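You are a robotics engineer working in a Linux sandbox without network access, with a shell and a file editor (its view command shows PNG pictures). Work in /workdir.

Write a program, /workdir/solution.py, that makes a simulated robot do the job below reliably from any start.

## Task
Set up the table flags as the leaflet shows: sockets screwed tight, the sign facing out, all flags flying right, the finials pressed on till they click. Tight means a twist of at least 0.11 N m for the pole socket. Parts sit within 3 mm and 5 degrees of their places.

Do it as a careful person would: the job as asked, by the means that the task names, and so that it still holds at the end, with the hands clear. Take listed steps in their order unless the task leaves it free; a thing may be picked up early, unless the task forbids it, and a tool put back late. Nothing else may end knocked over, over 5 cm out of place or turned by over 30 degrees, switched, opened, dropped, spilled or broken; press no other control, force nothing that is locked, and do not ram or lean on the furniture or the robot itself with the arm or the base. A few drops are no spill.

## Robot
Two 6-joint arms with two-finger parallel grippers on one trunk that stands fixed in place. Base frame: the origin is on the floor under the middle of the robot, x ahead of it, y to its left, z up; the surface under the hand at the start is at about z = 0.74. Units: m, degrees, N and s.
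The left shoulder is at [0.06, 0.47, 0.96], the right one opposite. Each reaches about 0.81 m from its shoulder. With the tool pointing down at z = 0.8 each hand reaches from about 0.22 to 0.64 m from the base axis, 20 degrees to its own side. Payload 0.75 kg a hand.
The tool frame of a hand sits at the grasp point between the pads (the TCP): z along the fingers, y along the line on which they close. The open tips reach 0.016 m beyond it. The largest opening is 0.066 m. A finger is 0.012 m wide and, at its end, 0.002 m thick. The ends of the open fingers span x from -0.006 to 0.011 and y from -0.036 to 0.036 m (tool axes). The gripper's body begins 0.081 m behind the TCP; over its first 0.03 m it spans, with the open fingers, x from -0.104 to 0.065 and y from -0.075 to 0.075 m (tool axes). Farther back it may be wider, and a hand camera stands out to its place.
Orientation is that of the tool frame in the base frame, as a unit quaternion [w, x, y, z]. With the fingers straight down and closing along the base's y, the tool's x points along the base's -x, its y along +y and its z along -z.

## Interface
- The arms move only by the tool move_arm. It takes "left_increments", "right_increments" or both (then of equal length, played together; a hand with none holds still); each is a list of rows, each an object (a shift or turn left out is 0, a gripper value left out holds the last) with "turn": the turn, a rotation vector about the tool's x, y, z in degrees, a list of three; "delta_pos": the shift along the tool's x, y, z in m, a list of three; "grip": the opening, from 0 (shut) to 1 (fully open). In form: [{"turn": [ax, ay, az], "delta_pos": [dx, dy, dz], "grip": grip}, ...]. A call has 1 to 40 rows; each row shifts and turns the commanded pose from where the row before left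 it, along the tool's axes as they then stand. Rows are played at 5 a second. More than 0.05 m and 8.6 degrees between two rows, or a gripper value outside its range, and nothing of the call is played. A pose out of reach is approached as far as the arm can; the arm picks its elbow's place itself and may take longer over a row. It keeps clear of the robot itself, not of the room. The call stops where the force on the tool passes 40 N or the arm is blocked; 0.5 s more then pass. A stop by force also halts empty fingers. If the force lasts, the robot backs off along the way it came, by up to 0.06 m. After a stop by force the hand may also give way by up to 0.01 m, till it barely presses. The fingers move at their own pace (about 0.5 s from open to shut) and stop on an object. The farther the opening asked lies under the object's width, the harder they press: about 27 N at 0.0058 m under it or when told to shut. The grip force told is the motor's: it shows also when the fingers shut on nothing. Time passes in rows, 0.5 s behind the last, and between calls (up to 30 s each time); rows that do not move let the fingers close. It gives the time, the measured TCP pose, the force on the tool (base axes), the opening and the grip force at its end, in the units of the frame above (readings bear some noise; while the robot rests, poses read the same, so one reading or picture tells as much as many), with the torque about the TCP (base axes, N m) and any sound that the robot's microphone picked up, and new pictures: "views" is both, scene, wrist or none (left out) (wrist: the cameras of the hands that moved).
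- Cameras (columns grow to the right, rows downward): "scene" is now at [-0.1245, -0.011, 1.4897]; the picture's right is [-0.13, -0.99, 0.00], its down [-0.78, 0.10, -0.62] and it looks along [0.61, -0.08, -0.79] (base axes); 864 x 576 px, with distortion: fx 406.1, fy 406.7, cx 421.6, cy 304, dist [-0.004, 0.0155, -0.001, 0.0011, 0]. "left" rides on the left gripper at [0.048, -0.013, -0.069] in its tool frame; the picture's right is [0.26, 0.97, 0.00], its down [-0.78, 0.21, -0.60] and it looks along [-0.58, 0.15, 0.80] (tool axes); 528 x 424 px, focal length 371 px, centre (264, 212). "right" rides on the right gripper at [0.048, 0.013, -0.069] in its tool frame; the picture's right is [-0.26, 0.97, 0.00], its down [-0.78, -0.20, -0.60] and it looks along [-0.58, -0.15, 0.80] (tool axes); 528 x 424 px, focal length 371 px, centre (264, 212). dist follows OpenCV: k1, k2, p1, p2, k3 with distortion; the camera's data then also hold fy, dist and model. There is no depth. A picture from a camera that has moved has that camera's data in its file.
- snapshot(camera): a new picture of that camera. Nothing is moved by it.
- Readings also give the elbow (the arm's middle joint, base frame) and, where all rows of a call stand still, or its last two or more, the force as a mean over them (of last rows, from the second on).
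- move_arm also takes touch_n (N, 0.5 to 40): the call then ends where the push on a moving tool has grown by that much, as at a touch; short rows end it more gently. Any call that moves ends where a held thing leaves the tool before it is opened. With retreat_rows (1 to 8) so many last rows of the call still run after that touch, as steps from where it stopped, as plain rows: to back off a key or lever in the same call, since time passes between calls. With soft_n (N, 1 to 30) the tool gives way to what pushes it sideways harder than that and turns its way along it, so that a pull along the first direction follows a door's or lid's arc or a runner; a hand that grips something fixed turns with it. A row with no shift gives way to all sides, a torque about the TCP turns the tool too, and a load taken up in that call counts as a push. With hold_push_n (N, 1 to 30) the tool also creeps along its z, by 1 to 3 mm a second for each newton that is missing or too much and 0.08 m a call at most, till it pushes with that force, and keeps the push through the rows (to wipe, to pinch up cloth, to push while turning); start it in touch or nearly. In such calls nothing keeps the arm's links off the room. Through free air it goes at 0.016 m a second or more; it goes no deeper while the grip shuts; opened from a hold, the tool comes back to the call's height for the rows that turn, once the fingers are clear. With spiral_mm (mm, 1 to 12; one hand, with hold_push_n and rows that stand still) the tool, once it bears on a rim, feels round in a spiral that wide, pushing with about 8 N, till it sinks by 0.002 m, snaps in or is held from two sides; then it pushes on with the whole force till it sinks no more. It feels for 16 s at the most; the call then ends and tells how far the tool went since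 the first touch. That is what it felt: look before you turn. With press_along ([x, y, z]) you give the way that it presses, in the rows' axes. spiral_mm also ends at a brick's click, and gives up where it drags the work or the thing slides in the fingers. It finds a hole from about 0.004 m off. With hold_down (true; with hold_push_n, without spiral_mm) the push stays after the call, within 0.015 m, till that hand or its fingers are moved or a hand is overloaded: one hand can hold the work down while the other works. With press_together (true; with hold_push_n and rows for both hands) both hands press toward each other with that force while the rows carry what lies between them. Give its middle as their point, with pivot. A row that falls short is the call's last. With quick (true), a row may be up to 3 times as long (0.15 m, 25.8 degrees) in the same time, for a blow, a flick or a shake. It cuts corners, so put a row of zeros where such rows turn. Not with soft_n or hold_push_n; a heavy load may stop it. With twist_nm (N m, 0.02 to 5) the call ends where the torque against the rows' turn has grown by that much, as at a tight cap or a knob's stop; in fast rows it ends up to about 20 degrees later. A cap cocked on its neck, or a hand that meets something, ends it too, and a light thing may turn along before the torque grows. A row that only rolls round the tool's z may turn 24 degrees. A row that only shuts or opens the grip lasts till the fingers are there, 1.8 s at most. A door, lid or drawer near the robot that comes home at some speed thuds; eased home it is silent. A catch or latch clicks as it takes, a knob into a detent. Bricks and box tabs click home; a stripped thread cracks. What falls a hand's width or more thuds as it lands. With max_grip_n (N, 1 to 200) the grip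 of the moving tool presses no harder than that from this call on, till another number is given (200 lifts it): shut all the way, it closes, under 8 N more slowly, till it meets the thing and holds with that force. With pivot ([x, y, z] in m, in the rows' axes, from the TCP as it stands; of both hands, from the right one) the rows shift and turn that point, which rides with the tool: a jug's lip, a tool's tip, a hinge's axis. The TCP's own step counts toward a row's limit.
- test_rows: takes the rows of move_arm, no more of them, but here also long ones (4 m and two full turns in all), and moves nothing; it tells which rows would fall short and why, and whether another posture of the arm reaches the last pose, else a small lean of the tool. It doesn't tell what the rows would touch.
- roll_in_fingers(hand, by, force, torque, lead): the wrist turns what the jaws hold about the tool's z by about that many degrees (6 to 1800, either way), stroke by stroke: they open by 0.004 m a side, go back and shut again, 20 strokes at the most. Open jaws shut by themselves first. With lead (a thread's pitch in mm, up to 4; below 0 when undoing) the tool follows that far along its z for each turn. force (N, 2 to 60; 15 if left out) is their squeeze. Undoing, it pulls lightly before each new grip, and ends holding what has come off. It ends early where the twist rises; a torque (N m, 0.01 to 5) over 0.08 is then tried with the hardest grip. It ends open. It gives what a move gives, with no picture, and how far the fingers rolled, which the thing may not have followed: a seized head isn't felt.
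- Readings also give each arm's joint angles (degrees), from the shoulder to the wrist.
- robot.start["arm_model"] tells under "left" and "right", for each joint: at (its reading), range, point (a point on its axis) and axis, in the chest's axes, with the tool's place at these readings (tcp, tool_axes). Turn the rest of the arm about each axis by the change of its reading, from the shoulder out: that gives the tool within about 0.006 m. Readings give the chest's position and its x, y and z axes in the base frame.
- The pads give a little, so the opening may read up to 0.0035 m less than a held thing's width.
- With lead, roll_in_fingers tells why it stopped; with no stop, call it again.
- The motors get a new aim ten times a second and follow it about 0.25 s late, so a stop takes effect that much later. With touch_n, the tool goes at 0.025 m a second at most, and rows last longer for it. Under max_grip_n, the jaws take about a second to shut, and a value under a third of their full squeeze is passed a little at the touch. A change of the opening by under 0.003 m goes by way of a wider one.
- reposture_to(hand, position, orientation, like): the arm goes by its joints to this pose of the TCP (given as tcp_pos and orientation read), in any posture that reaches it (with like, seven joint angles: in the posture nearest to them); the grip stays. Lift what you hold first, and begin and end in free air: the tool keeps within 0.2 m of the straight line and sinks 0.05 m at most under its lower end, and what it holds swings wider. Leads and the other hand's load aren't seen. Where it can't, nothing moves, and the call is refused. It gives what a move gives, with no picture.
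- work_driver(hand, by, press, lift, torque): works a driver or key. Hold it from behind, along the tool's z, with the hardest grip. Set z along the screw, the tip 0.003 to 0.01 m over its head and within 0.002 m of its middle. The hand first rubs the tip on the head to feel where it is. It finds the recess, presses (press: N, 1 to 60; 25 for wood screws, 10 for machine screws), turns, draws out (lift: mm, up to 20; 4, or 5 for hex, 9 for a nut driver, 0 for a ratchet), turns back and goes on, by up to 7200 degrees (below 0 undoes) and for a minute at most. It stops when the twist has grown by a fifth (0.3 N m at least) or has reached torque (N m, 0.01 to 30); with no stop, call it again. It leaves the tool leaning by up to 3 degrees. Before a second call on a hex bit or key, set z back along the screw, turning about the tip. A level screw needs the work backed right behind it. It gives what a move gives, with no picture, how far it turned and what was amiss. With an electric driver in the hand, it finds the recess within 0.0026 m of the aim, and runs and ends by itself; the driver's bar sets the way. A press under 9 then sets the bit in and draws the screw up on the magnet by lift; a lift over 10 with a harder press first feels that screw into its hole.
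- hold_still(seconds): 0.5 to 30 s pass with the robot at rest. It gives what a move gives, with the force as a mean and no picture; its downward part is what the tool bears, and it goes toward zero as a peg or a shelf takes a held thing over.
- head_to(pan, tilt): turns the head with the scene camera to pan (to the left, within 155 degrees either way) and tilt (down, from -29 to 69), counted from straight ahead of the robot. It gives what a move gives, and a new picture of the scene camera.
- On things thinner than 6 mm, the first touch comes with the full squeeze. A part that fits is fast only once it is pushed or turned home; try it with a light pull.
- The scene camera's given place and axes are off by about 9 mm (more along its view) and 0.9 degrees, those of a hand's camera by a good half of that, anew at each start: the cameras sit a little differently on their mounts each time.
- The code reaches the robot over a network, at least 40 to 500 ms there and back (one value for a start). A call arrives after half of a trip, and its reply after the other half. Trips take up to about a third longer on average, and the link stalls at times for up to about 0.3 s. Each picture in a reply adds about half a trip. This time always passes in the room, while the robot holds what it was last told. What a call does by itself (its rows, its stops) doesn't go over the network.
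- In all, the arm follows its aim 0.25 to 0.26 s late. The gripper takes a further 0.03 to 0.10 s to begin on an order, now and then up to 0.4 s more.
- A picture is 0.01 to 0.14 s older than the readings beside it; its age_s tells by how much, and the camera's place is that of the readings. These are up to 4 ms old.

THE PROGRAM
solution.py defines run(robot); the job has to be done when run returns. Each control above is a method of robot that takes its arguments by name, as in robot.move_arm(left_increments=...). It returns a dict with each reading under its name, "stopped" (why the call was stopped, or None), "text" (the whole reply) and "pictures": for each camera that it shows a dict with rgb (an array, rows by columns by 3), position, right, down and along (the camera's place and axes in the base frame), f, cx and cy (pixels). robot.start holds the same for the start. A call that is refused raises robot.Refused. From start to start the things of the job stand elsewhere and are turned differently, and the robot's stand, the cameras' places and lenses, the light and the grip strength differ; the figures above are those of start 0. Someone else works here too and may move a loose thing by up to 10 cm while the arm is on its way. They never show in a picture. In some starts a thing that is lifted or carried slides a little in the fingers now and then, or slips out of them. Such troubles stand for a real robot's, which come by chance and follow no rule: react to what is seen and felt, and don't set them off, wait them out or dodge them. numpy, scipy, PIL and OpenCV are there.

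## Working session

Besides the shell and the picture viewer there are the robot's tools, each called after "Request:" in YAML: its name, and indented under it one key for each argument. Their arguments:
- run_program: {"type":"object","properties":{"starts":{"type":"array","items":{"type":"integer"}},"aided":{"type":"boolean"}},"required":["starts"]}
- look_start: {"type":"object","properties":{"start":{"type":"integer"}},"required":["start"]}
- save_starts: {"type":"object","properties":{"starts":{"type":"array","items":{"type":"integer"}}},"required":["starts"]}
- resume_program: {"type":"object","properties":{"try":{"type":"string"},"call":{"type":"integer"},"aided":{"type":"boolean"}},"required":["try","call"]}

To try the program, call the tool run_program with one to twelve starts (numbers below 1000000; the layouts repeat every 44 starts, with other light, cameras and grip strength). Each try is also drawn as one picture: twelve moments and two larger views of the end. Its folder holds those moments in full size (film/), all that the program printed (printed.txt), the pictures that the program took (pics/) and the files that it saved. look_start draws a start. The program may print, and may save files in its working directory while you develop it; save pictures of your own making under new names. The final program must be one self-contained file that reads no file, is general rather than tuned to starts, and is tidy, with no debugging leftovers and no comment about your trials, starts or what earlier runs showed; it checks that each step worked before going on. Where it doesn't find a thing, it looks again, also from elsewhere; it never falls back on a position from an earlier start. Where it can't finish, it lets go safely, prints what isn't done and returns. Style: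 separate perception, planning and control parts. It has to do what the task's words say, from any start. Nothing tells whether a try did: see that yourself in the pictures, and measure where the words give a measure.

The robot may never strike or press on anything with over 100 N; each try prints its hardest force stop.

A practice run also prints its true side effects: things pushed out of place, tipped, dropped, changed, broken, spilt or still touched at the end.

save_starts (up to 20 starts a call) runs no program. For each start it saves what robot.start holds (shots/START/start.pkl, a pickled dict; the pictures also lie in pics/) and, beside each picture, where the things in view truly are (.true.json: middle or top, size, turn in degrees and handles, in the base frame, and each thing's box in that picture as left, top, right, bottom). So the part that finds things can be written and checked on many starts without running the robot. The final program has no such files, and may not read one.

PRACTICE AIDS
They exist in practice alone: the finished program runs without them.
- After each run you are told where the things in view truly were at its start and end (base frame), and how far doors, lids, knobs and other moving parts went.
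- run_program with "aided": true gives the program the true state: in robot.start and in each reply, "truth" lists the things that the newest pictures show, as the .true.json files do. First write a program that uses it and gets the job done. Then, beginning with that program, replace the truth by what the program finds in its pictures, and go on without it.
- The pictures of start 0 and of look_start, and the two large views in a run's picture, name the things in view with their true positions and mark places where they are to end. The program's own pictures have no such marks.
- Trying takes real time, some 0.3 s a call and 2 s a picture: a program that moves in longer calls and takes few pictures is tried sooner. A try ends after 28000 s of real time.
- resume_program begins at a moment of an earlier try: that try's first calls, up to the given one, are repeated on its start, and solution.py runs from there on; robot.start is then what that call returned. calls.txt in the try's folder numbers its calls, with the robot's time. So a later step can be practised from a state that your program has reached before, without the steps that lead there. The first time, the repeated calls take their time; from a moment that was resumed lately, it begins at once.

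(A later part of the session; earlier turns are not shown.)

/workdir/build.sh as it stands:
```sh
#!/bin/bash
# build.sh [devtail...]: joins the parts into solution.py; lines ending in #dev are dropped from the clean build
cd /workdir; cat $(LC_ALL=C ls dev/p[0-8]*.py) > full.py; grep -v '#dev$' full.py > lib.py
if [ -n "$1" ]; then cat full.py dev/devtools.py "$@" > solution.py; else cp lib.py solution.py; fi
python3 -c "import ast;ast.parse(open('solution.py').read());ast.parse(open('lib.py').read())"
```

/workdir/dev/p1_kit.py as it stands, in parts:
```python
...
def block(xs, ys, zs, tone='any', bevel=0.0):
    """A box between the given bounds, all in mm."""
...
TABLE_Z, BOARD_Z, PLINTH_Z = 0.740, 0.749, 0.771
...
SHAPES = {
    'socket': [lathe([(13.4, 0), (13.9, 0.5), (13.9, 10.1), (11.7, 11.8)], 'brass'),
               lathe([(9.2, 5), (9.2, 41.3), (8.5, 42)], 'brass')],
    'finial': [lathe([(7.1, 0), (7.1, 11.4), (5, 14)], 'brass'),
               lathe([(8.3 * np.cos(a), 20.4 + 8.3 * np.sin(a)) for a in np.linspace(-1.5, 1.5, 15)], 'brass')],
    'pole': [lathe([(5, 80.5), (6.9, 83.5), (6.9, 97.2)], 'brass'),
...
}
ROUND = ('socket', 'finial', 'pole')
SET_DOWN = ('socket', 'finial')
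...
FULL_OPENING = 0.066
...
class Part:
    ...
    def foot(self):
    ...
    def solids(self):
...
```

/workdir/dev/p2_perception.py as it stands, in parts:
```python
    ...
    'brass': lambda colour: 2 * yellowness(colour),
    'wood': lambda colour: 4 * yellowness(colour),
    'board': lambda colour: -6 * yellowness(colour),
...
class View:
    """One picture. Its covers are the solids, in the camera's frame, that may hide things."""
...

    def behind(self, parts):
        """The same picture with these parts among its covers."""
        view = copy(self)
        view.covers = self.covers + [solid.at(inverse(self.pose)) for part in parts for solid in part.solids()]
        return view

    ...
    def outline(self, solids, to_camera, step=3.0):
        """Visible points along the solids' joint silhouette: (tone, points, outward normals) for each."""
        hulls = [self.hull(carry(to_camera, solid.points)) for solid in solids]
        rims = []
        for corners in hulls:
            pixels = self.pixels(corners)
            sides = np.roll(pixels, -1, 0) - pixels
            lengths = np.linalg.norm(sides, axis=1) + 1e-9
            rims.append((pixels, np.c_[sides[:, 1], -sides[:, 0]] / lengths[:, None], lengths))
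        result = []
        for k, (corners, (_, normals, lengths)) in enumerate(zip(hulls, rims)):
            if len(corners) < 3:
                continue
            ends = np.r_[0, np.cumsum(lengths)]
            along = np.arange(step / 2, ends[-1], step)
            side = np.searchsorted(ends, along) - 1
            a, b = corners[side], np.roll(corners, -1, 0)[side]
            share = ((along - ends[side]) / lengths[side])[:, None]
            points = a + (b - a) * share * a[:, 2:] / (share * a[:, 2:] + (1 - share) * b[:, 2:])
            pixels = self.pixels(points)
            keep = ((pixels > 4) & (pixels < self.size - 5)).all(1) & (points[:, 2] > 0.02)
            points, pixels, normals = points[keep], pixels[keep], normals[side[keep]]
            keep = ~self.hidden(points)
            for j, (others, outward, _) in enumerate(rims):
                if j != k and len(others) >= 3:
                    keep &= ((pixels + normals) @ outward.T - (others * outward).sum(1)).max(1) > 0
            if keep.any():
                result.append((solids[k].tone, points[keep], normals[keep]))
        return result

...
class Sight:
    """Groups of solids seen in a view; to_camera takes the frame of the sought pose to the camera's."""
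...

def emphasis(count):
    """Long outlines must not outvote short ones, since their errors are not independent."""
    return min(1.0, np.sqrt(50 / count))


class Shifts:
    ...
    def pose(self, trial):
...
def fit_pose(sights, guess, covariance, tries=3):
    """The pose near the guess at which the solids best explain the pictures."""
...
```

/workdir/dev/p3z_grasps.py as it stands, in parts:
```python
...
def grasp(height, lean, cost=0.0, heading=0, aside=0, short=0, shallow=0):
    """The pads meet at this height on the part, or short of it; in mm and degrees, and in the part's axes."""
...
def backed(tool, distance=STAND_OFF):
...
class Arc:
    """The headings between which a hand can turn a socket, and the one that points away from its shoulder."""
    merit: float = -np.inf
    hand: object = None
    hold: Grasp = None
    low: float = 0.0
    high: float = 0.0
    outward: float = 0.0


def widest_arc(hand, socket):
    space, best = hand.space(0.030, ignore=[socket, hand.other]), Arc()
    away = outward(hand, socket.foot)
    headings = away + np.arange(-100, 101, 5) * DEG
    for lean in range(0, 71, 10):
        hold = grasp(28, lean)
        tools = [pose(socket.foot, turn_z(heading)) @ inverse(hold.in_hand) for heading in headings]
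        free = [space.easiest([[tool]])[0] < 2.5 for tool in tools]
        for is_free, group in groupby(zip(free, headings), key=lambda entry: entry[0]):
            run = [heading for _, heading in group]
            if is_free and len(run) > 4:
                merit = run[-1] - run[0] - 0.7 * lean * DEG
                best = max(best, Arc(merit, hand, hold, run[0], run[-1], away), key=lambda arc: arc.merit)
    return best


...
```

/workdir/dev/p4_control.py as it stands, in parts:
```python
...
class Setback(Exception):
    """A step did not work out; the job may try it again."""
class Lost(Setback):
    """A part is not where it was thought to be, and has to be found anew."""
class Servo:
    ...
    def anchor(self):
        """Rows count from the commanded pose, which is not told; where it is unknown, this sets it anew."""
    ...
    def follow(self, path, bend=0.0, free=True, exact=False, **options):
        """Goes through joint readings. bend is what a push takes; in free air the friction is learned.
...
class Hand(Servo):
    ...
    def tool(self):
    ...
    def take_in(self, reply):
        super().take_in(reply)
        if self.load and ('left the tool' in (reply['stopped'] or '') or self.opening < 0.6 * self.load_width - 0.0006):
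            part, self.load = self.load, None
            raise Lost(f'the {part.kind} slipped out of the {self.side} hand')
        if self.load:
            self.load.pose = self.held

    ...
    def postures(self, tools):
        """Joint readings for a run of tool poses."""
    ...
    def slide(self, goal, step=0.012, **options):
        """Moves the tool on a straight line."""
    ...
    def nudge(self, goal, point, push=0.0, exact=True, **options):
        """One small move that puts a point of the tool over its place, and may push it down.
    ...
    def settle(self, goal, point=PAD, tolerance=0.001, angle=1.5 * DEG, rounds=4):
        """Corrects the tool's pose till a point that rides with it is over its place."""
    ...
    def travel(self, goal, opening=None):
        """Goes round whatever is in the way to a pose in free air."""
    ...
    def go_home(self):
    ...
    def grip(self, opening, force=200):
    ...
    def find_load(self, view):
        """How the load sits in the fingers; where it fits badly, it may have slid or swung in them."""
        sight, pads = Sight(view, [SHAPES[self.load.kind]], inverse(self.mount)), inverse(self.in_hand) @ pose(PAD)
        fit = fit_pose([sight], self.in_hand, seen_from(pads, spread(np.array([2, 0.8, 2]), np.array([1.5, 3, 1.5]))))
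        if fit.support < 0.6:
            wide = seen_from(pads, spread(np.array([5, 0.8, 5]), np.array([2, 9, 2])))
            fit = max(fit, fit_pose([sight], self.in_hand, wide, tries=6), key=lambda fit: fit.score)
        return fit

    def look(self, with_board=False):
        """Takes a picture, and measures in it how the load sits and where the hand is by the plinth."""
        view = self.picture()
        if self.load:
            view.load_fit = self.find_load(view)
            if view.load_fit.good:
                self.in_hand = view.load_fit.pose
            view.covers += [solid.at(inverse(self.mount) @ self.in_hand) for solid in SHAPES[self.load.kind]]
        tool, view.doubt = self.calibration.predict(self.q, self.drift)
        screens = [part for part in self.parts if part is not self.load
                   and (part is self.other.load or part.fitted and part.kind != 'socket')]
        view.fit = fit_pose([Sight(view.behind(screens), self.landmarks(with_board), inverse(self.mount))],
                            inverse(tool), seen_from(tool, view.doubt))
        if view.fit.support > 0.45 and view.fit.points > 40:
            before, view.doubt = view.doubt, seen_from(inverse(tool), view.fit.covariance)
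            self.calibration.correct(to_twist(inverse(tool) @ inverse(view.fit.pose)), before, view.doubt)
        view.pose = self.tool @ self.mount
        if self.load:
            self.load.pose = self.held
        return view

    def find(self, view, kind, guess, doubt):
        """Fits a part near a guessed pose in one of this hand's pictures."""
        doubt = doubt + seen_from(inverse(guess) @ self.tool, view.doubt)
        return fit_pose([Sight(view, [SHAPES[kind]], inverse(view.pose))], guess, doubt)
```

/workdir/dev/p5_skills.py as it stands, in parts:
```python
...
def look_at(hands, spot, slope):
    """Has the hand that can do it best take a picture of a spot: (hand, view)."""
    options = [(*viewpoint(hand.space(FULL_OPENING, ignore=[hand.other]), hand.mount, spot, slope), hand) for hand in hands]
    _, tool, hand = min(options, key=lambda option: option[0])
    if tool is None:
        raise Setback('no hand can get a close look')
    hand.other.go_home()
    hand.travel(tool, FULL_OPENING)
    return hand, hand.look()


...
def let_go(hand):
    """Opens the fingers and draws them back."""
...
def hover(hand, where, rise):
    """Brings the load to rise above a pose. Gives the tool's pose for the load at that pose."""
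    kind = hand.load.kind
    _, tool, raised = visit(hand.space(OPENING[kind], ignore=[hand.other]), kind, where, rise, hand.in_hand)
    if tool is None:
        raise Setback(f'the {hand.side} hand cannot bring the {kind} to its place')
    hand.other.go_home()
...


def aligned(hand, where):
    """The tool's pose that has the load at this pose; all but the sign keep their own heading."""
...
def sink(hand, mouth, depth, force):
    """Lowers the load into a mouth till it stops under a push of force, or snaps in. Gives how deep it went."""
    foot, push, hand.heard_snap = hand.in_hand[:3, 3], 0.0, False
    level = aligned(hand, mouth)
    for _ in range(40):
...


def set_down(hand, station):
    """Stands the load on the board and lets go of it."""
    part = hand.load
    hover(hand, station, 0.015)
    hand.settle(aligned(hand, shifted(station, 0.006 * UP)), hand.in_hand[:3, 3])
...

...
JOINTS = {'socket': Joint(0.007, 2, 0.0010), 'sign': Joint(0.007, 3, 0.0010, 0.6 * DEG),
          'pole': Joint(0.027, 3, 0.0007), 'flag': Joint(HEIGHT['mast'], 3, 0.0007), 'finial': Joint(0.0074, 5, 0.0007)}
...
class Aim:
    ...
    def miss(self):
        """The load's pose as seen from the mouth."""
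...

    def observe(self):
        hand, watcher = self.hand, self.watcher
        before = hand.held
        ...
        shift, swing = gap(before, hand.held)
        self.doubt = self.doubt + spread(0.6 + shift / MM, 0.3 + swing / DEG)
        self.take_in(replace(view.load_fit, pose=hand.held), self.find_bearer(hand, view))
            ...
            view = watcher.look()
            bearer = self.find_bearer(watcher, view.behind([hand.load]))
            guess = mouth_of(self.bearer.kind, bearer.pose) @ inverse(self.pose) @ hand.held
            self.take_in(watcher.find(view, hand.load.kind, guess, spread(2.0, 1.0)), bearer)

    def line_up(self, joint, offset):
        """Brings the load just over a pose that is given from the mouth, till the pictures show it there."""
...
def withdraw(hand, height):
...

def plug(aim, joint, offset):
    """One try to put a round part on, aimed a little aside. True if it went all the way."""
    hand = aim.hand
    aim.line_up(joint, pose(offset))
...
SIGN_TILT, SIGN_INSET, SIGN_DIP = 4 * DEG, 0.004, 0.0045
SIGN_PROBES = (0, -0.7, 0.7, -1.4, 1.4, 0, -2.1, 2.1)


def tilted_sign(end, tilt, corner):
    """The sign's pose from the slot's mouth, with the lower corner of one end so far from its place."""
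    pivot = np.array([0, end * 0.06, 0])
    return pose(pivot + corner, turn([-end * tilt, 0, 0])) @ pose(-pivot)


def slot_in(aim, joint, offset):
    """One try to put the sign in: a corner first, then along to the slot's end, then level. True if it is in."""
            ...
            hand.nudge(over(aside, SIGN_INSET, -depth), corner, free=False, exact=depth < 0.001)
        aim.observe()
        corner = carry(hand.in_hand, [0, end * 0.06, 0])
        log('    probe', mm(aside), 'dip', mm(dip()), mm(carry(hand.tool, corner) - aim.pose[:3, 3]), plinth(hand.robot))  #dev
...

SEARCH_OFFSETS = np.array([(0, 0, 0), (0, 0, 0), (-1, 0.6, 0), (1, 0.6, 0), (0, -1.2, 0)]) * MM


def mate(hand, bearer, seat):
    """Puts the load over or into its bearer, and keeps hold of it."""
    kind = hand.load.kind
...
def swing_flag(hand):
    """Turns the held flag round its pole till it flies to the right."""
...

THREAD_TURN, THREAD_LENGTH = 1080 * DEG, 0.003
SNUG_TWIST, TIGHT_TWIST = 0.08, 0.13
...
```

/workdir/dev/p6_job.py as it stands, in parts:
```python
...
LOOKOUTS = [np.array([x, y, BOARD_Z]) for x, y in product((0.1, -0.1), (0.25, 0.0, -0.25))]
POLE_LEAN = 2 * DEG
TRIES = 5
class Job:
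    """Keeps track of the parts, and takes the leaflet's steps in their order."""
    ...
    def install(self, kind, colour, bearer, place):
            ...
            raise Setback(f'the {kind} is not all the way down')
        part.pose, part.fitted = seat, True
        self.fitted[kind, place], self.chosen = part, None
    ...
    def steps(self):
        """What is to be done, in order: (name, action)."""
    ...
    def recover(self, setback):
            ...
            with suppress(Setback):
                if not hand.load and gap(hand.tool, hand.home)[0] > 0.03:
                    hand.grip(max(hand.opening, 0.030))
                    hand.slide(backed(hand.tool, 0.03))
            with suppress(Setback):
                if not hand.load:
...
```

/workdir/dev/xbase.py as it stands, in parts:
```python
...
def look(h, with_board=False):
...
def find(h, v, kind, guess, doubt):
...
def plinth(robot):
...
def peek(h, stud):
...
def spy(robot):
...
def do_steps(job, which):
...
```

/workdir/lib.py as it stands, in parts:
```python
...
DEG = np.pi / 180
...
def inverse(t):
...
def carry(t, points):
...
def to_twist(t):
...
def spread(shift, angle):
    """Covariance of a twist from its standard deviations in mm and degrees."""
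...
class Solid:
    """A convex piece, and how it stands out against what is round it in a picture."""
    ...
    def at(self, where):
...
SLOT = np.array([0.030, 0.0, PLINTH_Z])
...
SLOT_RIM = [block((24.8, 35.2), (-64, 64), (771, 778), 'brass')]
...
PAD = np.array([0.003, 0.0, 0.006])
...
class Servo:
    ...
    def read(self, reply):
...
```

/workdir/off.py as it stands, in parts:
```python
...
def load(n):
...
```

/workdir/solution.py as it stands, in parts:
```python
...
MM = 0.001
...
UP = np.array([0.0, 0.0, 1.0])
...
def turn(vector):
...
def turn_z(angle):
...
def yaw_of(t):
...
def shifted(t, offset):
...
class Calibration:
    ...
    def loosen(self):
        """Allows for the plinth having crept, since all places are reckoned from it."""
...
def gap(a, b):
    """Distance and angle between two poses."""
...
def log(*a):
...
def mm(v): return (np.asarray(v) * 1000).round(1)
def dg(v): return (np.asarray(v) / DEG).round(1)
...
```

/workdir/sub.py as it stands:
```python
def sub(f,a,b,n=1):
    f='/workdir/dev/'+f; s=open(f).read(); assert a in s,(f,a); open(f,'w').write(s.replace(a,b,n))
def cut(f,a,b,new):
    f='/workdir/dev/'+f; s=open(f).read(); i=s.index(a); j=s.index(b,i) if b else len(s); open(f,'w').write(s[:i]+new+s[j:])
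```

```bash
cd /workdir; for d in runs/027*; do echo == $d; grep -E "^(    probe|SETBACK|  seated|    depth|END)|heard" $d/dev.txt | sed 's/array//g; s/  */ /g; s/\[ /[/g' | cut -c1-90 | head -14; grep -E "^    opening" $d/dev.txt | tail -1; grep ^arc $d/dev.txt;  grep -m1 ^stroke $d/dev.txt | sed -E "s/.*total ([0-9.]+).*\] (-?[0-9]+) [0-9]+'.*/first \1 \2/"; grep ^stroke $d/dev.txt | tail -11 | sed -E "s/.*total [0-9.]+ ([0-9.]+) (.)[a-z]+ ([0-9]+).*\] (-?[0-9.]+) \('.*\] (-?[0-9]+) [0-9]+'.*/\1\2 w\3 \4 y\5;/" | tr '\n' ' '; echo; done
```

```text
== runs/027_start11
 probe 0.0 dip 1.5 [2.7 -55.1 -1.5] (([60., 0.]), -90.0)
 probe -0.7 dip 0.7 [0.5 -55.1 -0.7] (([60., 0.]), -90.0)
 probe 0.7 dip 2.3 [2.5 -55.6 -2.3] (([60., 0.]), -90.0)
 probe 0.0 dip 4.3 [-1.6 -55.1 -4.3] (([60., 0.]), -90.0)
 seated sign [-0.7 -3.5 2.1] [0.7 -1.6 -0.1]
 depth 6.1
 seated socket [-0.1 -0.5 0.7] [0.6 -0.9 -0.1]
END 300 469.7
    opening 18.5 26.3
arc right [-100.  100.] 0.0
first 199.8 57
0.13T w18 -0.18 y-124; 0.13T w18 -0.18 y-124; 0.13T w26 -0.12 y-124; 0.15T w26 -0.24 y-124; 0.15T w26 -0.21 y-124; 0.18F w26 0.54 y-124; 0.18T w26 -0.24 y-124; 0.22T w26 -0.06 y-124; 0.22T w26 0.0 y-124; 0.27T w26 -0.06 y-124; 0.33F w26 0.49 y-124; 
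== runs/027_start14
 probe 0.0 dip 3.1 [-0.2 -55.5 -3.1] (([60., 0.]), -90.0)
 seated sign [-0.7 -0.3 -0.5] [0.6 -0.7 0.2]
 depth 6.5
 seated socket [-0.5 -0.7 1. ] [0.2 -0.6 0.1]
END 272 465.3
    opening 18.0 31.4
arc right [-75.  75.] 20.0
first 149.7 -37
0.13T w18 -0.18 y96; 0.13T w18 -0.09 y96; 0.13T w27 -0.28 y96; 0.15F w26 0.44 y96; 0.15T w26 -0.23 y96; 0.18T w26 -0.22 y96; 0.18F w26 0.45 y96; 0.22T w26 -0.17 y96; 0.22F w26 0.47 y96; 0.27F w26 0.41 y96; 0.33F w26 0.45 y96; 
== runs/027_start16
 probe 0.0 dip 0.9 [0.6 -56.7 -0.9] (([60., 0.]), -90.0)
 probe -0.7 dip 0.5 [0.4 -54.6 -0.5] (([60., 0.]), -90.0)
 probe 0.7 dip 0.7 [1.9 -57.1 -0.7] (([60., 0.]), -90.0)
 probe -1.4 dip 2.0 [-0.2 -55.6 -2. ] (([60., 0.]), -90.0)
 seated sign [4.1 3. -0.9] [1.9 -6.4 -0.5]
 depth 7.2
 seated socket [-1.1 -0.1 2.2] [0.1 -0.9 -0. ]
END 286 503.8
    opening 18.0 32.7
arc right [-100.  100.] 0.0
first 199.8 -9
0.13T w17 -0.22 y-172; 0.13T w18 -0.14 y-173; 0.13T w26 -0.26 y-172; 0.15T w27 -0.04 y-173; 0.15T w26 -0.2 y-172; 0.18T w26 -0.19 y-173; 0.18T w26 -0.25 y-172; 0.22T w27 -0.24 y-173; 0.22T w26 -0.25 y-173; 0.27F w26 0.12 y-173; 0.33F w26 0.11 y-173; 
== runs/027_start29
 probe 0.0 dip 3.0 [0.4 56. -3. ] (([60., 0.]), -90.0)
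 probe 0.0 dip 4.3 [0.1 56.9 -4.3] (([60., 0.]), -90.0)
 probe -0.3 dip 4.0 [-0. 56.2 -4. ] (([60., 0.]), -90.0)
 seated sign [-1. 1.5 1.2] [0.2 0.8 -0.1]
 depth 6.5
 seated socket [-0.7 -0.6 1.5] [0.4 -0.3 -0.2]
END 309 559.1
    opening 17.8 32.9
arc right [-70.  70.] 30.0
first 139.9 42
0.13T w17 -0.15 y-173; 0.13T w18 -0.12 y-173; 0.13T w26 -0.24 y-173; 0.15T w26 -0.2 y-173; 0.15T w26 -0.25 y-173; 0.18T w26 -0.22 y-173; 0.18T w26 -0.23 y-173; 0.22T w26 -0.24 y-173; 0.22T w26 -0.23 y-173; 0.27T w26 -0.19 y-173; 0.33T w26 -0.06 y-173; 
== runs/027_start33
 probe 0.0 dip 0.2 [0.8 -55.5 -0.2] (([60., 0.]), -90.0)
 probe -0.7 dip 4.0 [-0.8 -56.8 -4. ] (([60., 0.]), -90.0)
 seated sign [-4.3 1. 0. ] [0.9 -1. 0.7]
 depth 6.7
 seated socket [-0.3 -0.7 1.1] [0.2 -0.4 -0.1]
END 253 494.7
    opening 18.1 26.9
arc right [-80.  80.] 20.0
first 159.7 -138
0.13T w17 -0.02 y-4; 0.13T w18 -0.18 y-4; 0.13T w26 -0.19 y-4; 0.15T w26 -0.2 y-4; 0.15T w26 -0.35 y-4; 0.18T w26 -0.23 y-4; 0.18T w26 -0.26 y-4; 0.22T w26 -0.24 y-4; 0.22T w26 -0.18 y-4; 0.27T w26 -0.26 y-4; 0.33T w26 -0.03 y-4; 
== runs/027_start8
 probe 0.0 dip 0.6 [2.3 -56.4 -0.6] (([60., 0.]), -90.0)
 probe -0.7 dip 6.1 [-0.5 -56.7 -6.1] (([60., 0.]), -90.0)
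 seated sign [-0.1 -0.5 1.4] [-0.7 -0.2 0.1]
 depth 7.0
 seated socket [-0.5 -0.6 1.5] [0.2 -0.1 0. ]
END 266 453.0
    opening 18.2 25.0
arc right [-70.  70.] 30.0
first 139.7 -102
0.13T w18 -0.21 y24; 0.13T w17 -0.21 y23; 0.13T w26 -0.18 y21; 0.15T w26 -0.21 y21; 0.15T w26 -0.23 y21; 0.18F w26 0.4 y21; 0.18F w26 0.46 y21; 0.22T w26 -0.04 y21; 0.22F w26 0.45 y21; 0.27F w26 0.41 y21; 0.33F w26 0.43 y21; 
```

```bash
cd /workdir && f(){ awk '/probe/{n++} n>='$2 runs/027_start$1/dev.txt | grep -v "^   \[call" | sed -n "1,$3p" | sed 's/  */ /g; s/\[ /[/g; s/pad \[[^]]*\]//; s/inn.*held/held/; s/ sd .*//' | grep -v "sink 1.5" | cut -c1-110; }; f 16 4 15; echo; f 29 1 13
```

```text
 probe -1.4 dip 2.0 [-0.2 -55.6 -2. ] (array([60., 0.]), -90.0)
 level [-0.2 1.4 -0.2] [4. 0.1 0.1]
 level [0. -0. -2.6] [2.5 -0.2 0.7]
 level [0.2 -0.4 -2. ] [1.5 -0.1 0.3]
 level [0.5 -0.8 -4. ] [0.1 0.1 0.2]
 sink 0.0 [-0. 0.3 -4.1] [-5.4 -4.1 6.6]
 sink 3.0 [0.2 0.4 -4.3] [6.8 6.1 5.9]
r look 27 c96 sup 0.93/78 held 0.93/76  c [31.5 2.3 787.3] tilt 1.5 T [30 0 792] -90 3
 aim step [-1.1 -1.3 1.7] [-0.4 0.9 1. ] miss [1.5 0.5 -5.8] [0.6 -1.1 -0.7]
l look 28 c97 sup 0.92/334 inn [0.4 -0. 0.3] 0.0
 find sign 0.85/137 moved [0.7 -1.8 2.2] c [31.8 -1.2 791.4] tilt 1.5 T [30 0 792] -90 3
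 aim step [0.4 1.2 -2.5] [0.7 0.7 -0.5] miss [1.2 -0.7 -3.2] [-0.1 -1.7 -0.2]
r look 29 c100 sup 0.65/358 inn [-0.4 0.1 -1.2] 0.2
 find sign 0.95/175 moved [2.4 0.2 -0.3] c [32.2 2.4 787. ] tilt 6.6 T [30 0 791] -90 3

 probe 0.0 dip 3.0 [0.4 56. -3. ] (array([60., 0.]), -90.0)
 level [-0.6 0.6 -0.8] [-3.7 -0.1 -0.3]
 level [0.4 1. -2.1] [-2.8 -0.2 -0.1]
 level [0.6 0.8 -4.4] [-1.6 -0. 0.2]
 level [0.8 1. -6.8] [-0.4 0.1 0.2]
 sink 0.0 [0.5 -0.4 -7.3] [-7.1 5.2 4.8]
 sink 3.0 [0.3 0.9 -7.6] [-5.3 4. 1.6]
l look 21 c70 sup 0.77/143 held 0.96/115  c [29. 2.3 789.4] tilt 1.0 T [30 0 790] -90 0
 aim step [1.3 -0.6 -0.6] [-0.3 -0.2 -0.2] miss [-1. 2.3 -5.6] [0.8 -0.1 -0.3]
r look 22 c71 sup 0.93/343 inn [0.5 -0.1 0.5] 0.0
 find sign 0.91/170 moved [1.8 -3.1 2.7] c [30.6 -0.9 792.2] tilt 0.7 T [30 0 790] -90 0
 aim step [0.1 2.6 -3.1] [1.8 0.3 0.5] miss [-1.1 -0.3 -2.4] [-1. -0.4 -0.8]
```

```bash
cd /workdir && cat > rec.py <<'E'
from off import *
import glob
from PIL import Image
def records(run):
    f=open(f'/workdir/runs/{run}/fits.pkl','rb')
    while True:
        try: yield pickle.load(f)
        except EOFError: return
def sight_of(run,r):
    for d in (0,-1,1):
        g=glob.glob(f'/workdir/runs/{run}/pics/{r["call"]+d:03d}_[lr]*.png')
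        if g: break
    v=View(dict(rgb=np.array(Image.open(g[0]).convert('RGB')),f=r['focal'][0],fy=r['focal'][1],cx=r['centre'][0]+.5,cy=r['centre'][1]+.5,right=[1,0,0],down=[0,1,0],along=[0,0,1],position=[0,0,0]))
    v.covers=[Solid(*c) for c in r['covers']]; v.pose=inverse(r['to_camera'])
    return Sight(v,[[Solid(*s) for s in g] for g in r['groups']],r['to_camera'])
def truth(r,name):
    t=[t for t in r['truth'] if t['name']==name]
    return t and ((np.array(t[0]['centre'])-r['B'])*1000,t[0]['tilt'],t[0]['yaw'])
E
cat > t.py <<'E'
from rec import *
for run in ('027_start16','027_start29','027_start11','027_start8','027_start33','027_start14'):
  for r in records(run):
    if len(r['groups'])==1 and len(r['groups'][0])==1 and len(r['groups'][0][0][0])==8 and abs(r['guess'][2,3]-0.773)<0.0035 and abs(r['guess'][0,3]-.03)<.01:
        s=sight_of(run,r); T=truth(r,'welcome sign')
        s.view.covers+= [SLOT_RIM[0].at(s.to_camera)]
        g=r['guess']; f=fit_pose([s],g,spread(np.array([1.5,2.5,3]),np.array([2.5,1,1])))
        c=lambda p:(carry(p,[0,0,.017])*1000-T[0]).round(1)
        print(run[4:],r['n'],'d%.2f'%np.linalg.norm(s.view.pose[:3,3]-SLOT),'old',c(r['pose']),(to_twist(r['pose'])[3]/DEG).round(1),'new',c(f.pose),(to_twist(f.pose)[3:5]/DEG).round(1),'%.2f'%f.support,'T',T[0][2].round(),T[1])
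E
python3 t.py
```

```text
Traceback (most recent call last):
  File "/workdir/t.py", line 5, in <module>
    s=sight_of(run,r); T=truth(r,'welcome sign')
  File "/workdir/rec.py", line 13, in sight_of
    v=View(dict(rgb=np.array(Image.open(g[0]).convert('RGB')),f=r['focal'][0],fy=r['focal'][1],cx=r['centre'][0]+.5,cy=r['centre'][1]+.5,right=[1,0,0],down=[0,1,0],along=[0,0,1],position=[0,0,0]))
                                        ~^^^
IndexError: list index out of range
```

```bash
cd /workdir && ls runs/027_start16/pics | grep png | head -8 | tr '\n' ' '; ls runs/027_start16/pics | wc -l; ls runs/027_start16/pics | grep png | tail -3 | tr '\n' ' '; grep -m6 " look " runs/027_start16/dev.txt | cut -c1-16 | tr '\n' ' '
```

```text
000_left.png 000_right.png 000_scene.png 001_scene.png 009_scene.png 011_left.png 013_left.png 016_left.png 170
379_right.png 387_right.png 392_right.png l look 2 c14 sup l look 3 c16 sup l look 4 c18 sup r look 5 c25 sup r look 6 c27 sup r look 7 c29 sup 
```

```bash
cd /workdir && python3 - <<'E'
s=open('rec.py').read()
s=s.replace('''    for d in (0,-1,1):
        g=glob.glob(f'/workdir/runs/{run}/pics/{r["call"]+d:03d}_[lr]*.png')
        if g: break
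''','''    calls=[int(l.split()[0]) for l in open(f'/workdir/runs/{run}/times.txt') if l.split()[4]!='0']
    pics=sorted(glob.glob(f'/workdir/runs/{run}/pics/*.png'),key=lambda p:int(p.split('/')[-1].split('_')[0]))
    g=[pics[calls.index(r['call'])-len(calls)]]
''')
open('rec.py','w').write(s)
E
python3 t.py; tail -2 runs/027_start16/calls.txt | cut -c1-100
```

```text
start16 28 d0.23 old [ 1.8 -1.2 -0.6] -0.1 new [ 1.7 -0.1 -3.6] [ 3.2 -0.9] 0.95 T 792.0 3
start16 29 d0.14 old [ 2.2  2.4 -4. ] 1.9 new [ 0.6  2.2 -4.5] [ 1.3 -0.8] 0.93 T 791.0 3
start29 22 d0.18 old [ 0.6 -0.9  2.2] 0.3 new [ 0.2 -0.6 -0.2] [-0.1  0. ] 0.98 T 790.0 0
start29 30 d0.18 old [1.3 0.5 3.1] -0.2 new [ 0.1 -0.1 -0.3] [-0.2 -0.6] 0.98 T 788.0 0
start29 38 d0.18 old [ 0.7  0.5 -1.1] -0.3 new [ 0.3  0.6 -2.6] [-0.1 -0.6] 0.98 T 792.0 0
start29 39 d0.17 old [-0.7  2.5  1.2] 0.2 new [-0.2  1.7  0.7] [ 0.1 -0.9] 0.96 T 788.0 0
start11 36 d0.23 old [ 0.6 -1.1 -2.7] 0.3 new [-0.3  0.3 -2.5] [ 0.1 -0.6] 0.97 T 788.0 1
start11 37 d0.16 old [-1.2 -2.7  2.1] 0.7 new [-4.6 -3.7  0.5] [ 3.4 -2.6] 0.91 T 788.0 0
start8 24 d0.23 old [-0.2  1.  -0.4] 3.8 new [-0.2  1.2 -2.6] [3.8 0.1] 0.98 T 793.0 4
start8 26 d0.23 old [-0.9  0.5 -2.8] 0.6 new [ 0.2  0.2 -2.8] [ 0.4 -0.8] 0.97 T 790.0 1
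start8 27 d0.16 old [-0.1 -1.2  1.4] -0.7 new [-3.7 -1.6  0.4] [ 0.5 -1.6] 0.88 T 788.0 0
start33 24 d0.23 old [ 0.3  0.7 -2.3] 0.6 new [-0.8  0.4  0.3] [ 0.8 -0.9] 0.92 T 789.0 2
start33 25 d0.17 old [-4.6  1.8  0. ] 0.9 new [-5.  -0.2 -0.4] [-0.6  0.4] 0.91 T 788.0 0
start14 22 d0.18 old [ 0.3  0.6 -3.1] -0.1 new [ 0.1  0.5 -0.9] [-0.1 -1. ] 0.97 T 789.0 1
start14 23 d0.16 old [-0.9  0.5 -0.5] 0.6 new [-0.7  1.1 -0.9] [ 0.8 -1. ] 0.96 T 788.0 0
353 577.0 s move_arm
354 578.5 s move_arm
```

```bash
cd /workdir && python3 - <<'E'
from sub import *
sub('p1_kit.py',"ROUND = (","SIGN_FACE = [block((-2, -1.9), (-60, 60), (0, 34), 'red')]\nROUND = (")
sub('p2_perception.py',"    'wood': lambda","    'red': lambda colour: 2 * (colour[..., 0] - colour[..., 1]) / (colour.sum(-1) + 30),\n    'wood': lambda")
sub('p2_perception.py',"    def behind(self, parts):\n        \"\"\"The same picture with these parts among its covers.\"\"\"","    def behind(self, solids):\n        \"\"\"The same picture with these solids among its covers.\"\"\"")
sub('p2_perception.py',"for part in parts for solid in part.solids()]","for solid in solids]")
sub('p2_perception.py','''def emphasis(''','''def sight_of(view, kind, guess, to_camera):
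    """What is best to be seen of a part: the sign's white rim is often lost against the leaflet."""
    if kind != 'sign':
        return Sight(view, [SHAPES[kind]], to_camera)
    from_front = inverse(to_camera @ guess)[0, 3] < -0.05
    return Sight(view.behind(SLOT_RIM), [SIGN_FACE if from_front else SHAPES[kind]], to_camera)


def emphasis(''')
c='p4_control.py'
sub(c,"        sight, pads = Sight(view, [SHAPES[self.load.kind]], inverse(self.mount)), inverse(self.in_hand) @ pose(PAD)\n","        sight = sight_of(view, self.load.kind, self.in_hand, inverse(self.mount))\n        pads = inverse(self.in_hand) @ pose(PAD)\n")
sub(c,"fit_pose([Sight(view, [SHAPES[kind]], inverse(view.pose))], guess, doubt)","fit_pose([sight_of(view, kind, guess, inverse(view.pose))], guess, doubt)")
sub(c,"""        screens = [part for part in self.parts if part is not self.load
                   and (part is self.other.load or part.fitted and part.kind != 'socket')]""","""        screens = [solid for part in self.parts for solid in part.solids() if part is not self.load
                   and (part is self.other.load or part.fitted and part.kind != 'socket')]""")
sub('p5_skills.py',"view.behind([hand.load])","view.behind(hand.load.solids())")
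E
./build.sh; sed -i 's/s.view.covers+= \[SLOT_RIM\[0\].at(s.to_camera)\]/s=sight_of_(s.view,"sign",r["guess"],s.to_camera)/; s/^from rec import \*/from rec import *\nfrom lib import sight_of as sight_of_/' t.py; python3 t.py | cut -c1-15,45-
```

```text
start16 28 d0.2ew [ 2.  -0.6 -2.1] [ 3.2 -0.7] 0.99 T 792.0 3
start16 29 d0.1w [ 0.6  2.2 -4.5] [ 1.3 -0.8] 0.93 T 791.0 3
start29 22 d0.1w [ 0.9  0.1 -1. ] [-0.1  0.1] 0.99 T 790.0 0
start29 30 d0.1[ 0.8  0.6 -0.9] [-0.  -0.5] 0.99 T 788.0 0
start29 38 d0.1ew [ 0.4  0.6 -1.2] [-0.1 -0.6] 0.99 T 792.0 0
start29 39 d0.1w [-0.2  1.7  0.7] [ 0.1 -0.9] 0.96 T 788.0 0
start11 36 d0.2w [ 0.3 -0.6 -0.9] [ 0.3 -0.5] 0.98 T 788.0 1
start11 37 d0.1w [-4.6 -3.7  0.5] [ 3.4 -2.6] 0.91 T 788.0 0
start8 24 d0.23 [-0.1  1.1 -1.1] [3.8 0. ] 0.97 T 793.0 4
start8 26 d0.23 [ 0.4  1.1 -1.3] [ 0.5 -0.7] 0.97 T 790.0 1
start8 27 d0.16w [-3.7 -1.6  0.4] [ 0.5 -1.6] 0.88 T 788.0 0
start33 24 d0.2w [-0.8  0.4 -0.5] [ 0.9 -0.8] 0.91 T 789.0 2
start33 25 d0.1w [-5.  -0.2 -0.4] [-0.6  0.4] 0.91 T 788.0 0
start14 22 d0.1ew [ 0.1  0.5 -1.4] [-0.2 -1. ] 0.98 T 789.0 1
start14 23 d0.1w [-0.7  1.1 -0.9] [ 0.8 -1. ] 0.96 T 788.0 0
```

```bash
cd /workdir
python3 - <<'E'
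from sub import *
sub('p1_kit.py',"block((-2, -1.9), (-60, 60), (0, 34), 'red')","block((-2, -1.9), (-59.7, 59.7), (0.5, 33.3), 'red')")
c='p4_control.py'
sub(c,"""        screens = [solid for part in self.parts for solid in part.solids() if part is not self.load
                   and (part is self.other.load or part.fitted and part.kind != 'socket')]""","""        raised = [part for part in self.parts if part.foot[2] > PLINTH_Z - 0.005 and part is not self.load]
        screens = [solid for part in raised if not (part.fitted and part.kind == 'socket') for solid in part.solids()]""")
sub(c,"            part, self.load = self.load, None\n","            part, self.load, self.command, self.command_known = self.load, None, self.q, False\n")
k='p5_skills.py'
sub(k,"    foot, push, hand.heard_snap = hand.in_hand[:3, 3], 0.0, False\n","    foot, push = hand.in_hand[:3, 3], 0.0\n")
sub(k,"def set_down(hand, station):\n    \"\"\"Stands the load on the board and lets go of it.\"\"\"\n    part = hand.load\n","def set_down(hand, station):\n    \"\"\"Stands the load on the board and lets go of it.\"\"\"\n    part, hand.heard_snap = hand.load, False\n")
sub(k,"    kind = hand.load.kind\n    joint = JOINTS[kind]\n","    kind, hand.heard_snap = hand.load.kind, False\n    joint = JOINTS[kind]\n")
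sub(k,'''    """Puts the load over or into its bearer, and keeps hold of it."""''','''    """Puts the load over or into its bearer, and keeps hold of it. Gives the hand that has the best view of it."""''')
sub(k,"(aim, joint, offset):\n            return\n","(aim, joint, offset):\n            return aim.watcher if aim.watcher and kind == 'sign' else hand\n")
sub(k,"    def observe(self):\n","    def observe(self, jolt=0.0):\n        \"\"\"Looks with both cameras. After a touch the load may have shifted by jolt, in mm and degrees.\"\"\"\n")
sub(k,"spread(0.6 + shift / MM, 0.3 + swing / DEG)","spread(0.6 + jolt + shift / MM, 0.3 + jolt + swing / DEG)")
sub(k,"guess, spread(2.0, 1.0)), bearer)","guess, spread(2.0 + jolt / 2, 1.0 + jolt)), bearer)")
cut(k,"SIGN_PROBES =","\n\n\ndef tilted_sign","SIGN_PROBES = np.array([-0.4, -1.1, 0.3, -1.8, 1.0, -0.4, -2.5, 1.7]) * MM")
cut(k,"def slot_in(","SEARCH_OFFSETS","""def highest_corner(offset):
    \"\"\"The height of the sign's higher foot corner, from a twist of its pose.\"\"\"
    return offset[2] + 0.06 * abs(offset[3])


def slot_in(aim, joint, offset):
    \"\"\"One try to put the sign in: a corner first, then along to the slot's end, then level. True if it is in.\"\"\"
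    hand = aim.hand
    end = np.sign(hand.tool[1, 0] - 0.5 * hand.tool[1, 2])

    def corner():
        return carry(hand.in_hand, [0, end * 0.06, 0])

    def corner_from_mouth():
        return carry(inverse(aim.pose) @ hand.tool, corner())

    def over(aside, inset, height, tilt=SIGN_TILT):
        return aligned(hand, aim.pose @ tilted_sign(end, tilt, [aside, -end * inset, height]))

    aim.line_up(joint, tilted_sign(end, SIGN_TILT, [0, -end * SIGN_INSET, 0]))
    for aside in SIGN_PROBES + offset[0] / 3:
        hand.settle(over(aside, SIGN_INSET, 0.0025), corner(), 0.0004, joint.angle, rounds=3)
        for depth in (0.0005, 0.003, SIGN_DIP):
            hand.nudge(over(aside, SIGN_INSET, -depth), corner(), free=False, exact=depth < 0.001)
        aim.observe(jolt=0.7)
        log('    probe', mm(aside), mm(corner_from_mouth()), plinth(hand.robot))  #dev
        if corner_from_mouth()[2] < -0.002:
            break
        withdraw(hand, 0.003)
    else:
        return False
    aside = corner_from_mouth()[0]
    for beyond in (0.003, 0.005):
        for height, share in ((-SIGN_DIP, 1), (-0.006, 0.6), (-0.007, 0.3), (-0.0075, 0)):
            hand.nudge(over(aside, -beyond, height, share * SIGN_TILT), corner(), free=False, exact=False)
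        sink(hand, aim.pose @ pose([aside, end * 0.001, 0]), joint.depth, joint.force)
        aim.observe(jolt=2.0)
        if abs(aim.miss[0]) < 0.0035 and highest_corner(aim.miss) < -0.0025:
            return True
        if corner_from_mouth()[2] > -0.002:
            break
    withdraw(hand, 0.012)
    return False


""")
sub(k,"        aim.observe()\n        if (slot_in","        aim.observe(jolt=0.5)\n        if (slot_in")
cut(k,"THREAD_TURN, THREAD_LENGTH",None,'''THREAD_TURN, THREAD_LENGTH = 1090 * DEG, 0.003
SNUG_TWIST, TIGHT_TWIST = 0.10, 0.15


class Screwing:
    """Turns a socket down its stud: in long strokes by its neck, then in short ones by its knurled base."""

    def __init__(self, socket, stud):
        self.socket, self.stud, self.turned, self.arc, self.hold = socket, stud, 0.0, None, None

    def tool_at(self, heading):
        self.socket.pose = pose(self.stud + max(0, 1 - self.turned / THREAD_TURN) * THREAD_LENGTH * UP)
        return pose(self.socket.foot, turn_z(heading)) @ inverse(self.hold.in_hand)

    def heading(self):
        return self.arc.outward + yaw_of(pose(rotation=turn_z(-self.arc.outward)) @ self.arc.hand.tool)

    def sweep(self, goal, step, **options):
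        hand, start = self.arc.hand, self.heading()
        headings = np.linspace(start, goal, int(abs(goal - start) / step) + 2)[1:]
        return hand.follow(hand.postures([self.tool_at(heading) for heading in headings]), **options)

    def stroke(self, centre, half, step, twist):
        """One grip and turn. True if the twist rose to the given limit."""
        hand = self.arc.hand
        centre = np.clip(centre, self.arc.low + half, self.arc.high - half)
        self.sweep(centre + half, 7.5 * DEG)
        hand.settle(self.tool_at(centre + half), tolerance=0.0007)
        start = self.heading()
        hand.grip(0)
        width = hand.opening
        if not 0.014 < width < 0.030:
            raise Setback('the fingers missed the socket')
        stopped = not self.sweep(centre - half, step, twist_nm=twist, free=False)
        self.turned += start - self.heading()
        log('stroke', dg([start - self.arc.outward, self.heading() - self.arc.outward]), 'total', dg(self.turned), twist, stopped, mm(width), mm((self.tool_at(self.heading()) - hand.tool)[:3, 3]), hand.reply[hand.side + '_ft_torque'][2], peek(hand, self.stud))  #dev
        hand.grip(width + 0.011)
        hand.anchor()
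        return stopped

    def approach(self, hold, heading, distances):
        hand, self.hold = self.arc.hand, hold
        for distance in distances:
            hand.look()
            hand.slide(backed(self.tool_at(heading), distance))

    def tighten(self, hands):
        arc = self.arc = max((widest_arc(hand, self.socket) for hand in hands), key=lambda arc: arc.merit)
        if arc.hand is None:
            raise Setback('neither hand can turn the socket')
        hand, short = arc.hand, min(16 * DEG, (arc.high - arc.low) / 2)
        middle, self.hold = np.clip(arc.outward, arc.low + short, arc.high - short), neck_grasp(arc.lean)
        log('arc', hand.side, dg([arc.low - arc.outward, arc.high - arc.outward]), arc.lean)  #dev
        hand.other.go_home()
        hand.travel(backed(self.tool_at(middle)), 0.030)
        self.approach(neck_grasp(arc.lean), middle, (0.018, 0.0))
        while self.turned < THREAD_TURN - 70 * DEG:
            half = min(arc.high - arc.low, THREAD_TURN - 50 * DEG - self.turned) / 2
            if self.stroke(middle, half, 6 * DEG, SNUG_TWIST) and self.turned > 0.85 * THREAD_TURN:
                break
        self.sweep(middle, 7.5 * DEG)
        hand.grip(0.040)
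        self.approach(base_grasp(arc.lean), middle, (0.008, 0.0))
        stops = 0
        for _ in range(14):
            stops += self.stroke(middle, short, 2 * DEG, TIGHT_TWIST) and self.turned > THREAD_TURN - 30 * DEG
            if stops >= 2 and self.turned > THREAD_TURN + 30 * DEG or stops >= 5:
                break
        hand.slide(backed(hand.tool))
        for each in hands:
            each.calibration.loosen()
        hand.look()
        if stops < 2:
            raise Setback('the socket does not get tight')
''')
g='p3z_grasps.py'
sub(g,"    hold: Grasp = None\n    low:","    lean: float = 0.0\n    low:")
sub(g,"        hold = grasp(28, lean)\n","")
sub(g,"@ inverse(hold.in_hand) for heading in headings]","@ inverse(neck_grasp(lean).in_hand) for heading in headings]")
sub(g,"Arc(merit, hand, hold,","Arc(merit, hand, lean,")
sub(g,"def widest_arc(",'''def neck_grasp(lean):
    return grasp(28, lean)


def base_grasp(lean):
    """The fingertips on a socket's base, with their lowest corner just clear of the plinth."""
    return grasp(2.4 + 3.9 * np.cos(lean * DEG) + 6.4 * np.sin(lean * DEG), lean, shallow=5)


def widest_arc(''')
j='p6_job.py'
cut(j,"        mate(hand, bearer, seat)","        part.pose, part.fitted = seat","""        viewer = mate(hand, bearer, seat)
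        if kind == 'flag':
            swing_flag(hand)
        let_go(hand)
        fit = viewer.find(viewer.look(), kind, shifted(seat, 0.001 * UP), SEATED_DOUBT[kind])
        offset = to_twist(inverse(seat) @ fit.pose)
        log('  seated', kind, mm(offset[:3]), dg(offset[3:]))  #dev
        if not fit.good:
            raise Lost(f'the {kind} did not stay on the {bearer.kind}')
        if (highest_corner(offset) if kind == 'sign' else offset[2]) > max(0.004, joint.depth / 4) and kind != 'finial':
            part.pose = fit.pose
            raise Setback(f'the {kind} is not all the way down')
""")
sub(j,"POLE_LEAN =","""SEATED_DOUBT = {'socket': spread(np.array([1.5, 1.5, 3]), 1.5), 'pole': spread(np.array([1.5, 1.5, 4]), 1.5),
                'sign': spread(np.array([0.7, 1.5, 3]), np.array([2.5, 1, 0.6])), 'finial': spread(4, 3),
                'flag': spread(np.array([3, 4, 4]), np.array([2, 1.5, 3]))}
POLE_LEAN =""")
sub(j,"            hand.other.go_home()\n            upright","            if hand is None:\n                raise Setback('neither hand can turn the flag')\n            hand.other.go_home()\n            upright")
sub(j,"                if not hand.load and gap(hand.tool, hand.home)[0] > 0.03:\n                    hand.grip(max(hand.opening, 0.030))\n","                if not hand.load and gap(hand.tool, hand.home)[0] > 0.03:\n                    hand.grip(min(hand.opening + 0.016, FULL_OPENING))\n                    hand.anchor()\n")
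E
cat > dev/xall.py <<'E'
RECORD = True
def run(robot):
    job = Job(spy(robot))
    do_steps(job, range(len(list(job.steps()))))
E
./build.sh dev/xbase.py dev/xall.py; python3 - <<'E'
import ast,builtins
src=open('/workdir/solution.py').read(); t=ast.parse(src)
names={n.id for n in ast.walk(t) if isinstance(n,ast.Name) and isinstance(n.ctx,ast.Load)}
defd={n.id for n in ast.walk(t) if isinstance(n,ast.Name) and not isinstance(n.ctx,ast.Load)}|{n.name for n in ast.walk(t) if isinstance(n,(ast.FunctionDef,ast.ClassDef))}|{a.arg for a in ast.walk(t) if isinstance(a,ast.arg)}|{(a.asname or a.name) for n in ast.walk(t) if isinstance(n,(ast.Import,ast.ImportFrom)) for a in n.names}|set(dir(builtins))|{n.name for n in ast.walk(t) if isinstance(n,ast.ExceptHandler)}
print(names-defd)
E
cat > summ.sh <<'E'
#!/bin/bash
# summ.sh NNN: short summary of each start of a run
for d in /workdir/runs/$1_*; do echo "== $(basename $d) $(grep ^END $d/dev.txt) | probes $(grep -c '^    probe' $d/dev.txt) | tries $(awk '/^STEP/{if(n>1)printf "%s:%d ",s,n; n=0; s=$4 $5} /^    depth/{n++} END{if(n>1)printf "%s:%d",s,n}' $d/dev.txt) | yaw $(grep '  flag yaw' $d/dev.txt | awk '{printf "%s ",$3}')"; grep -E "heard" $d/dev.txt | grep -v snap | cut -c1-100 | head -3; done
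E
chmod +x summ.sh
```

```text
set()
```

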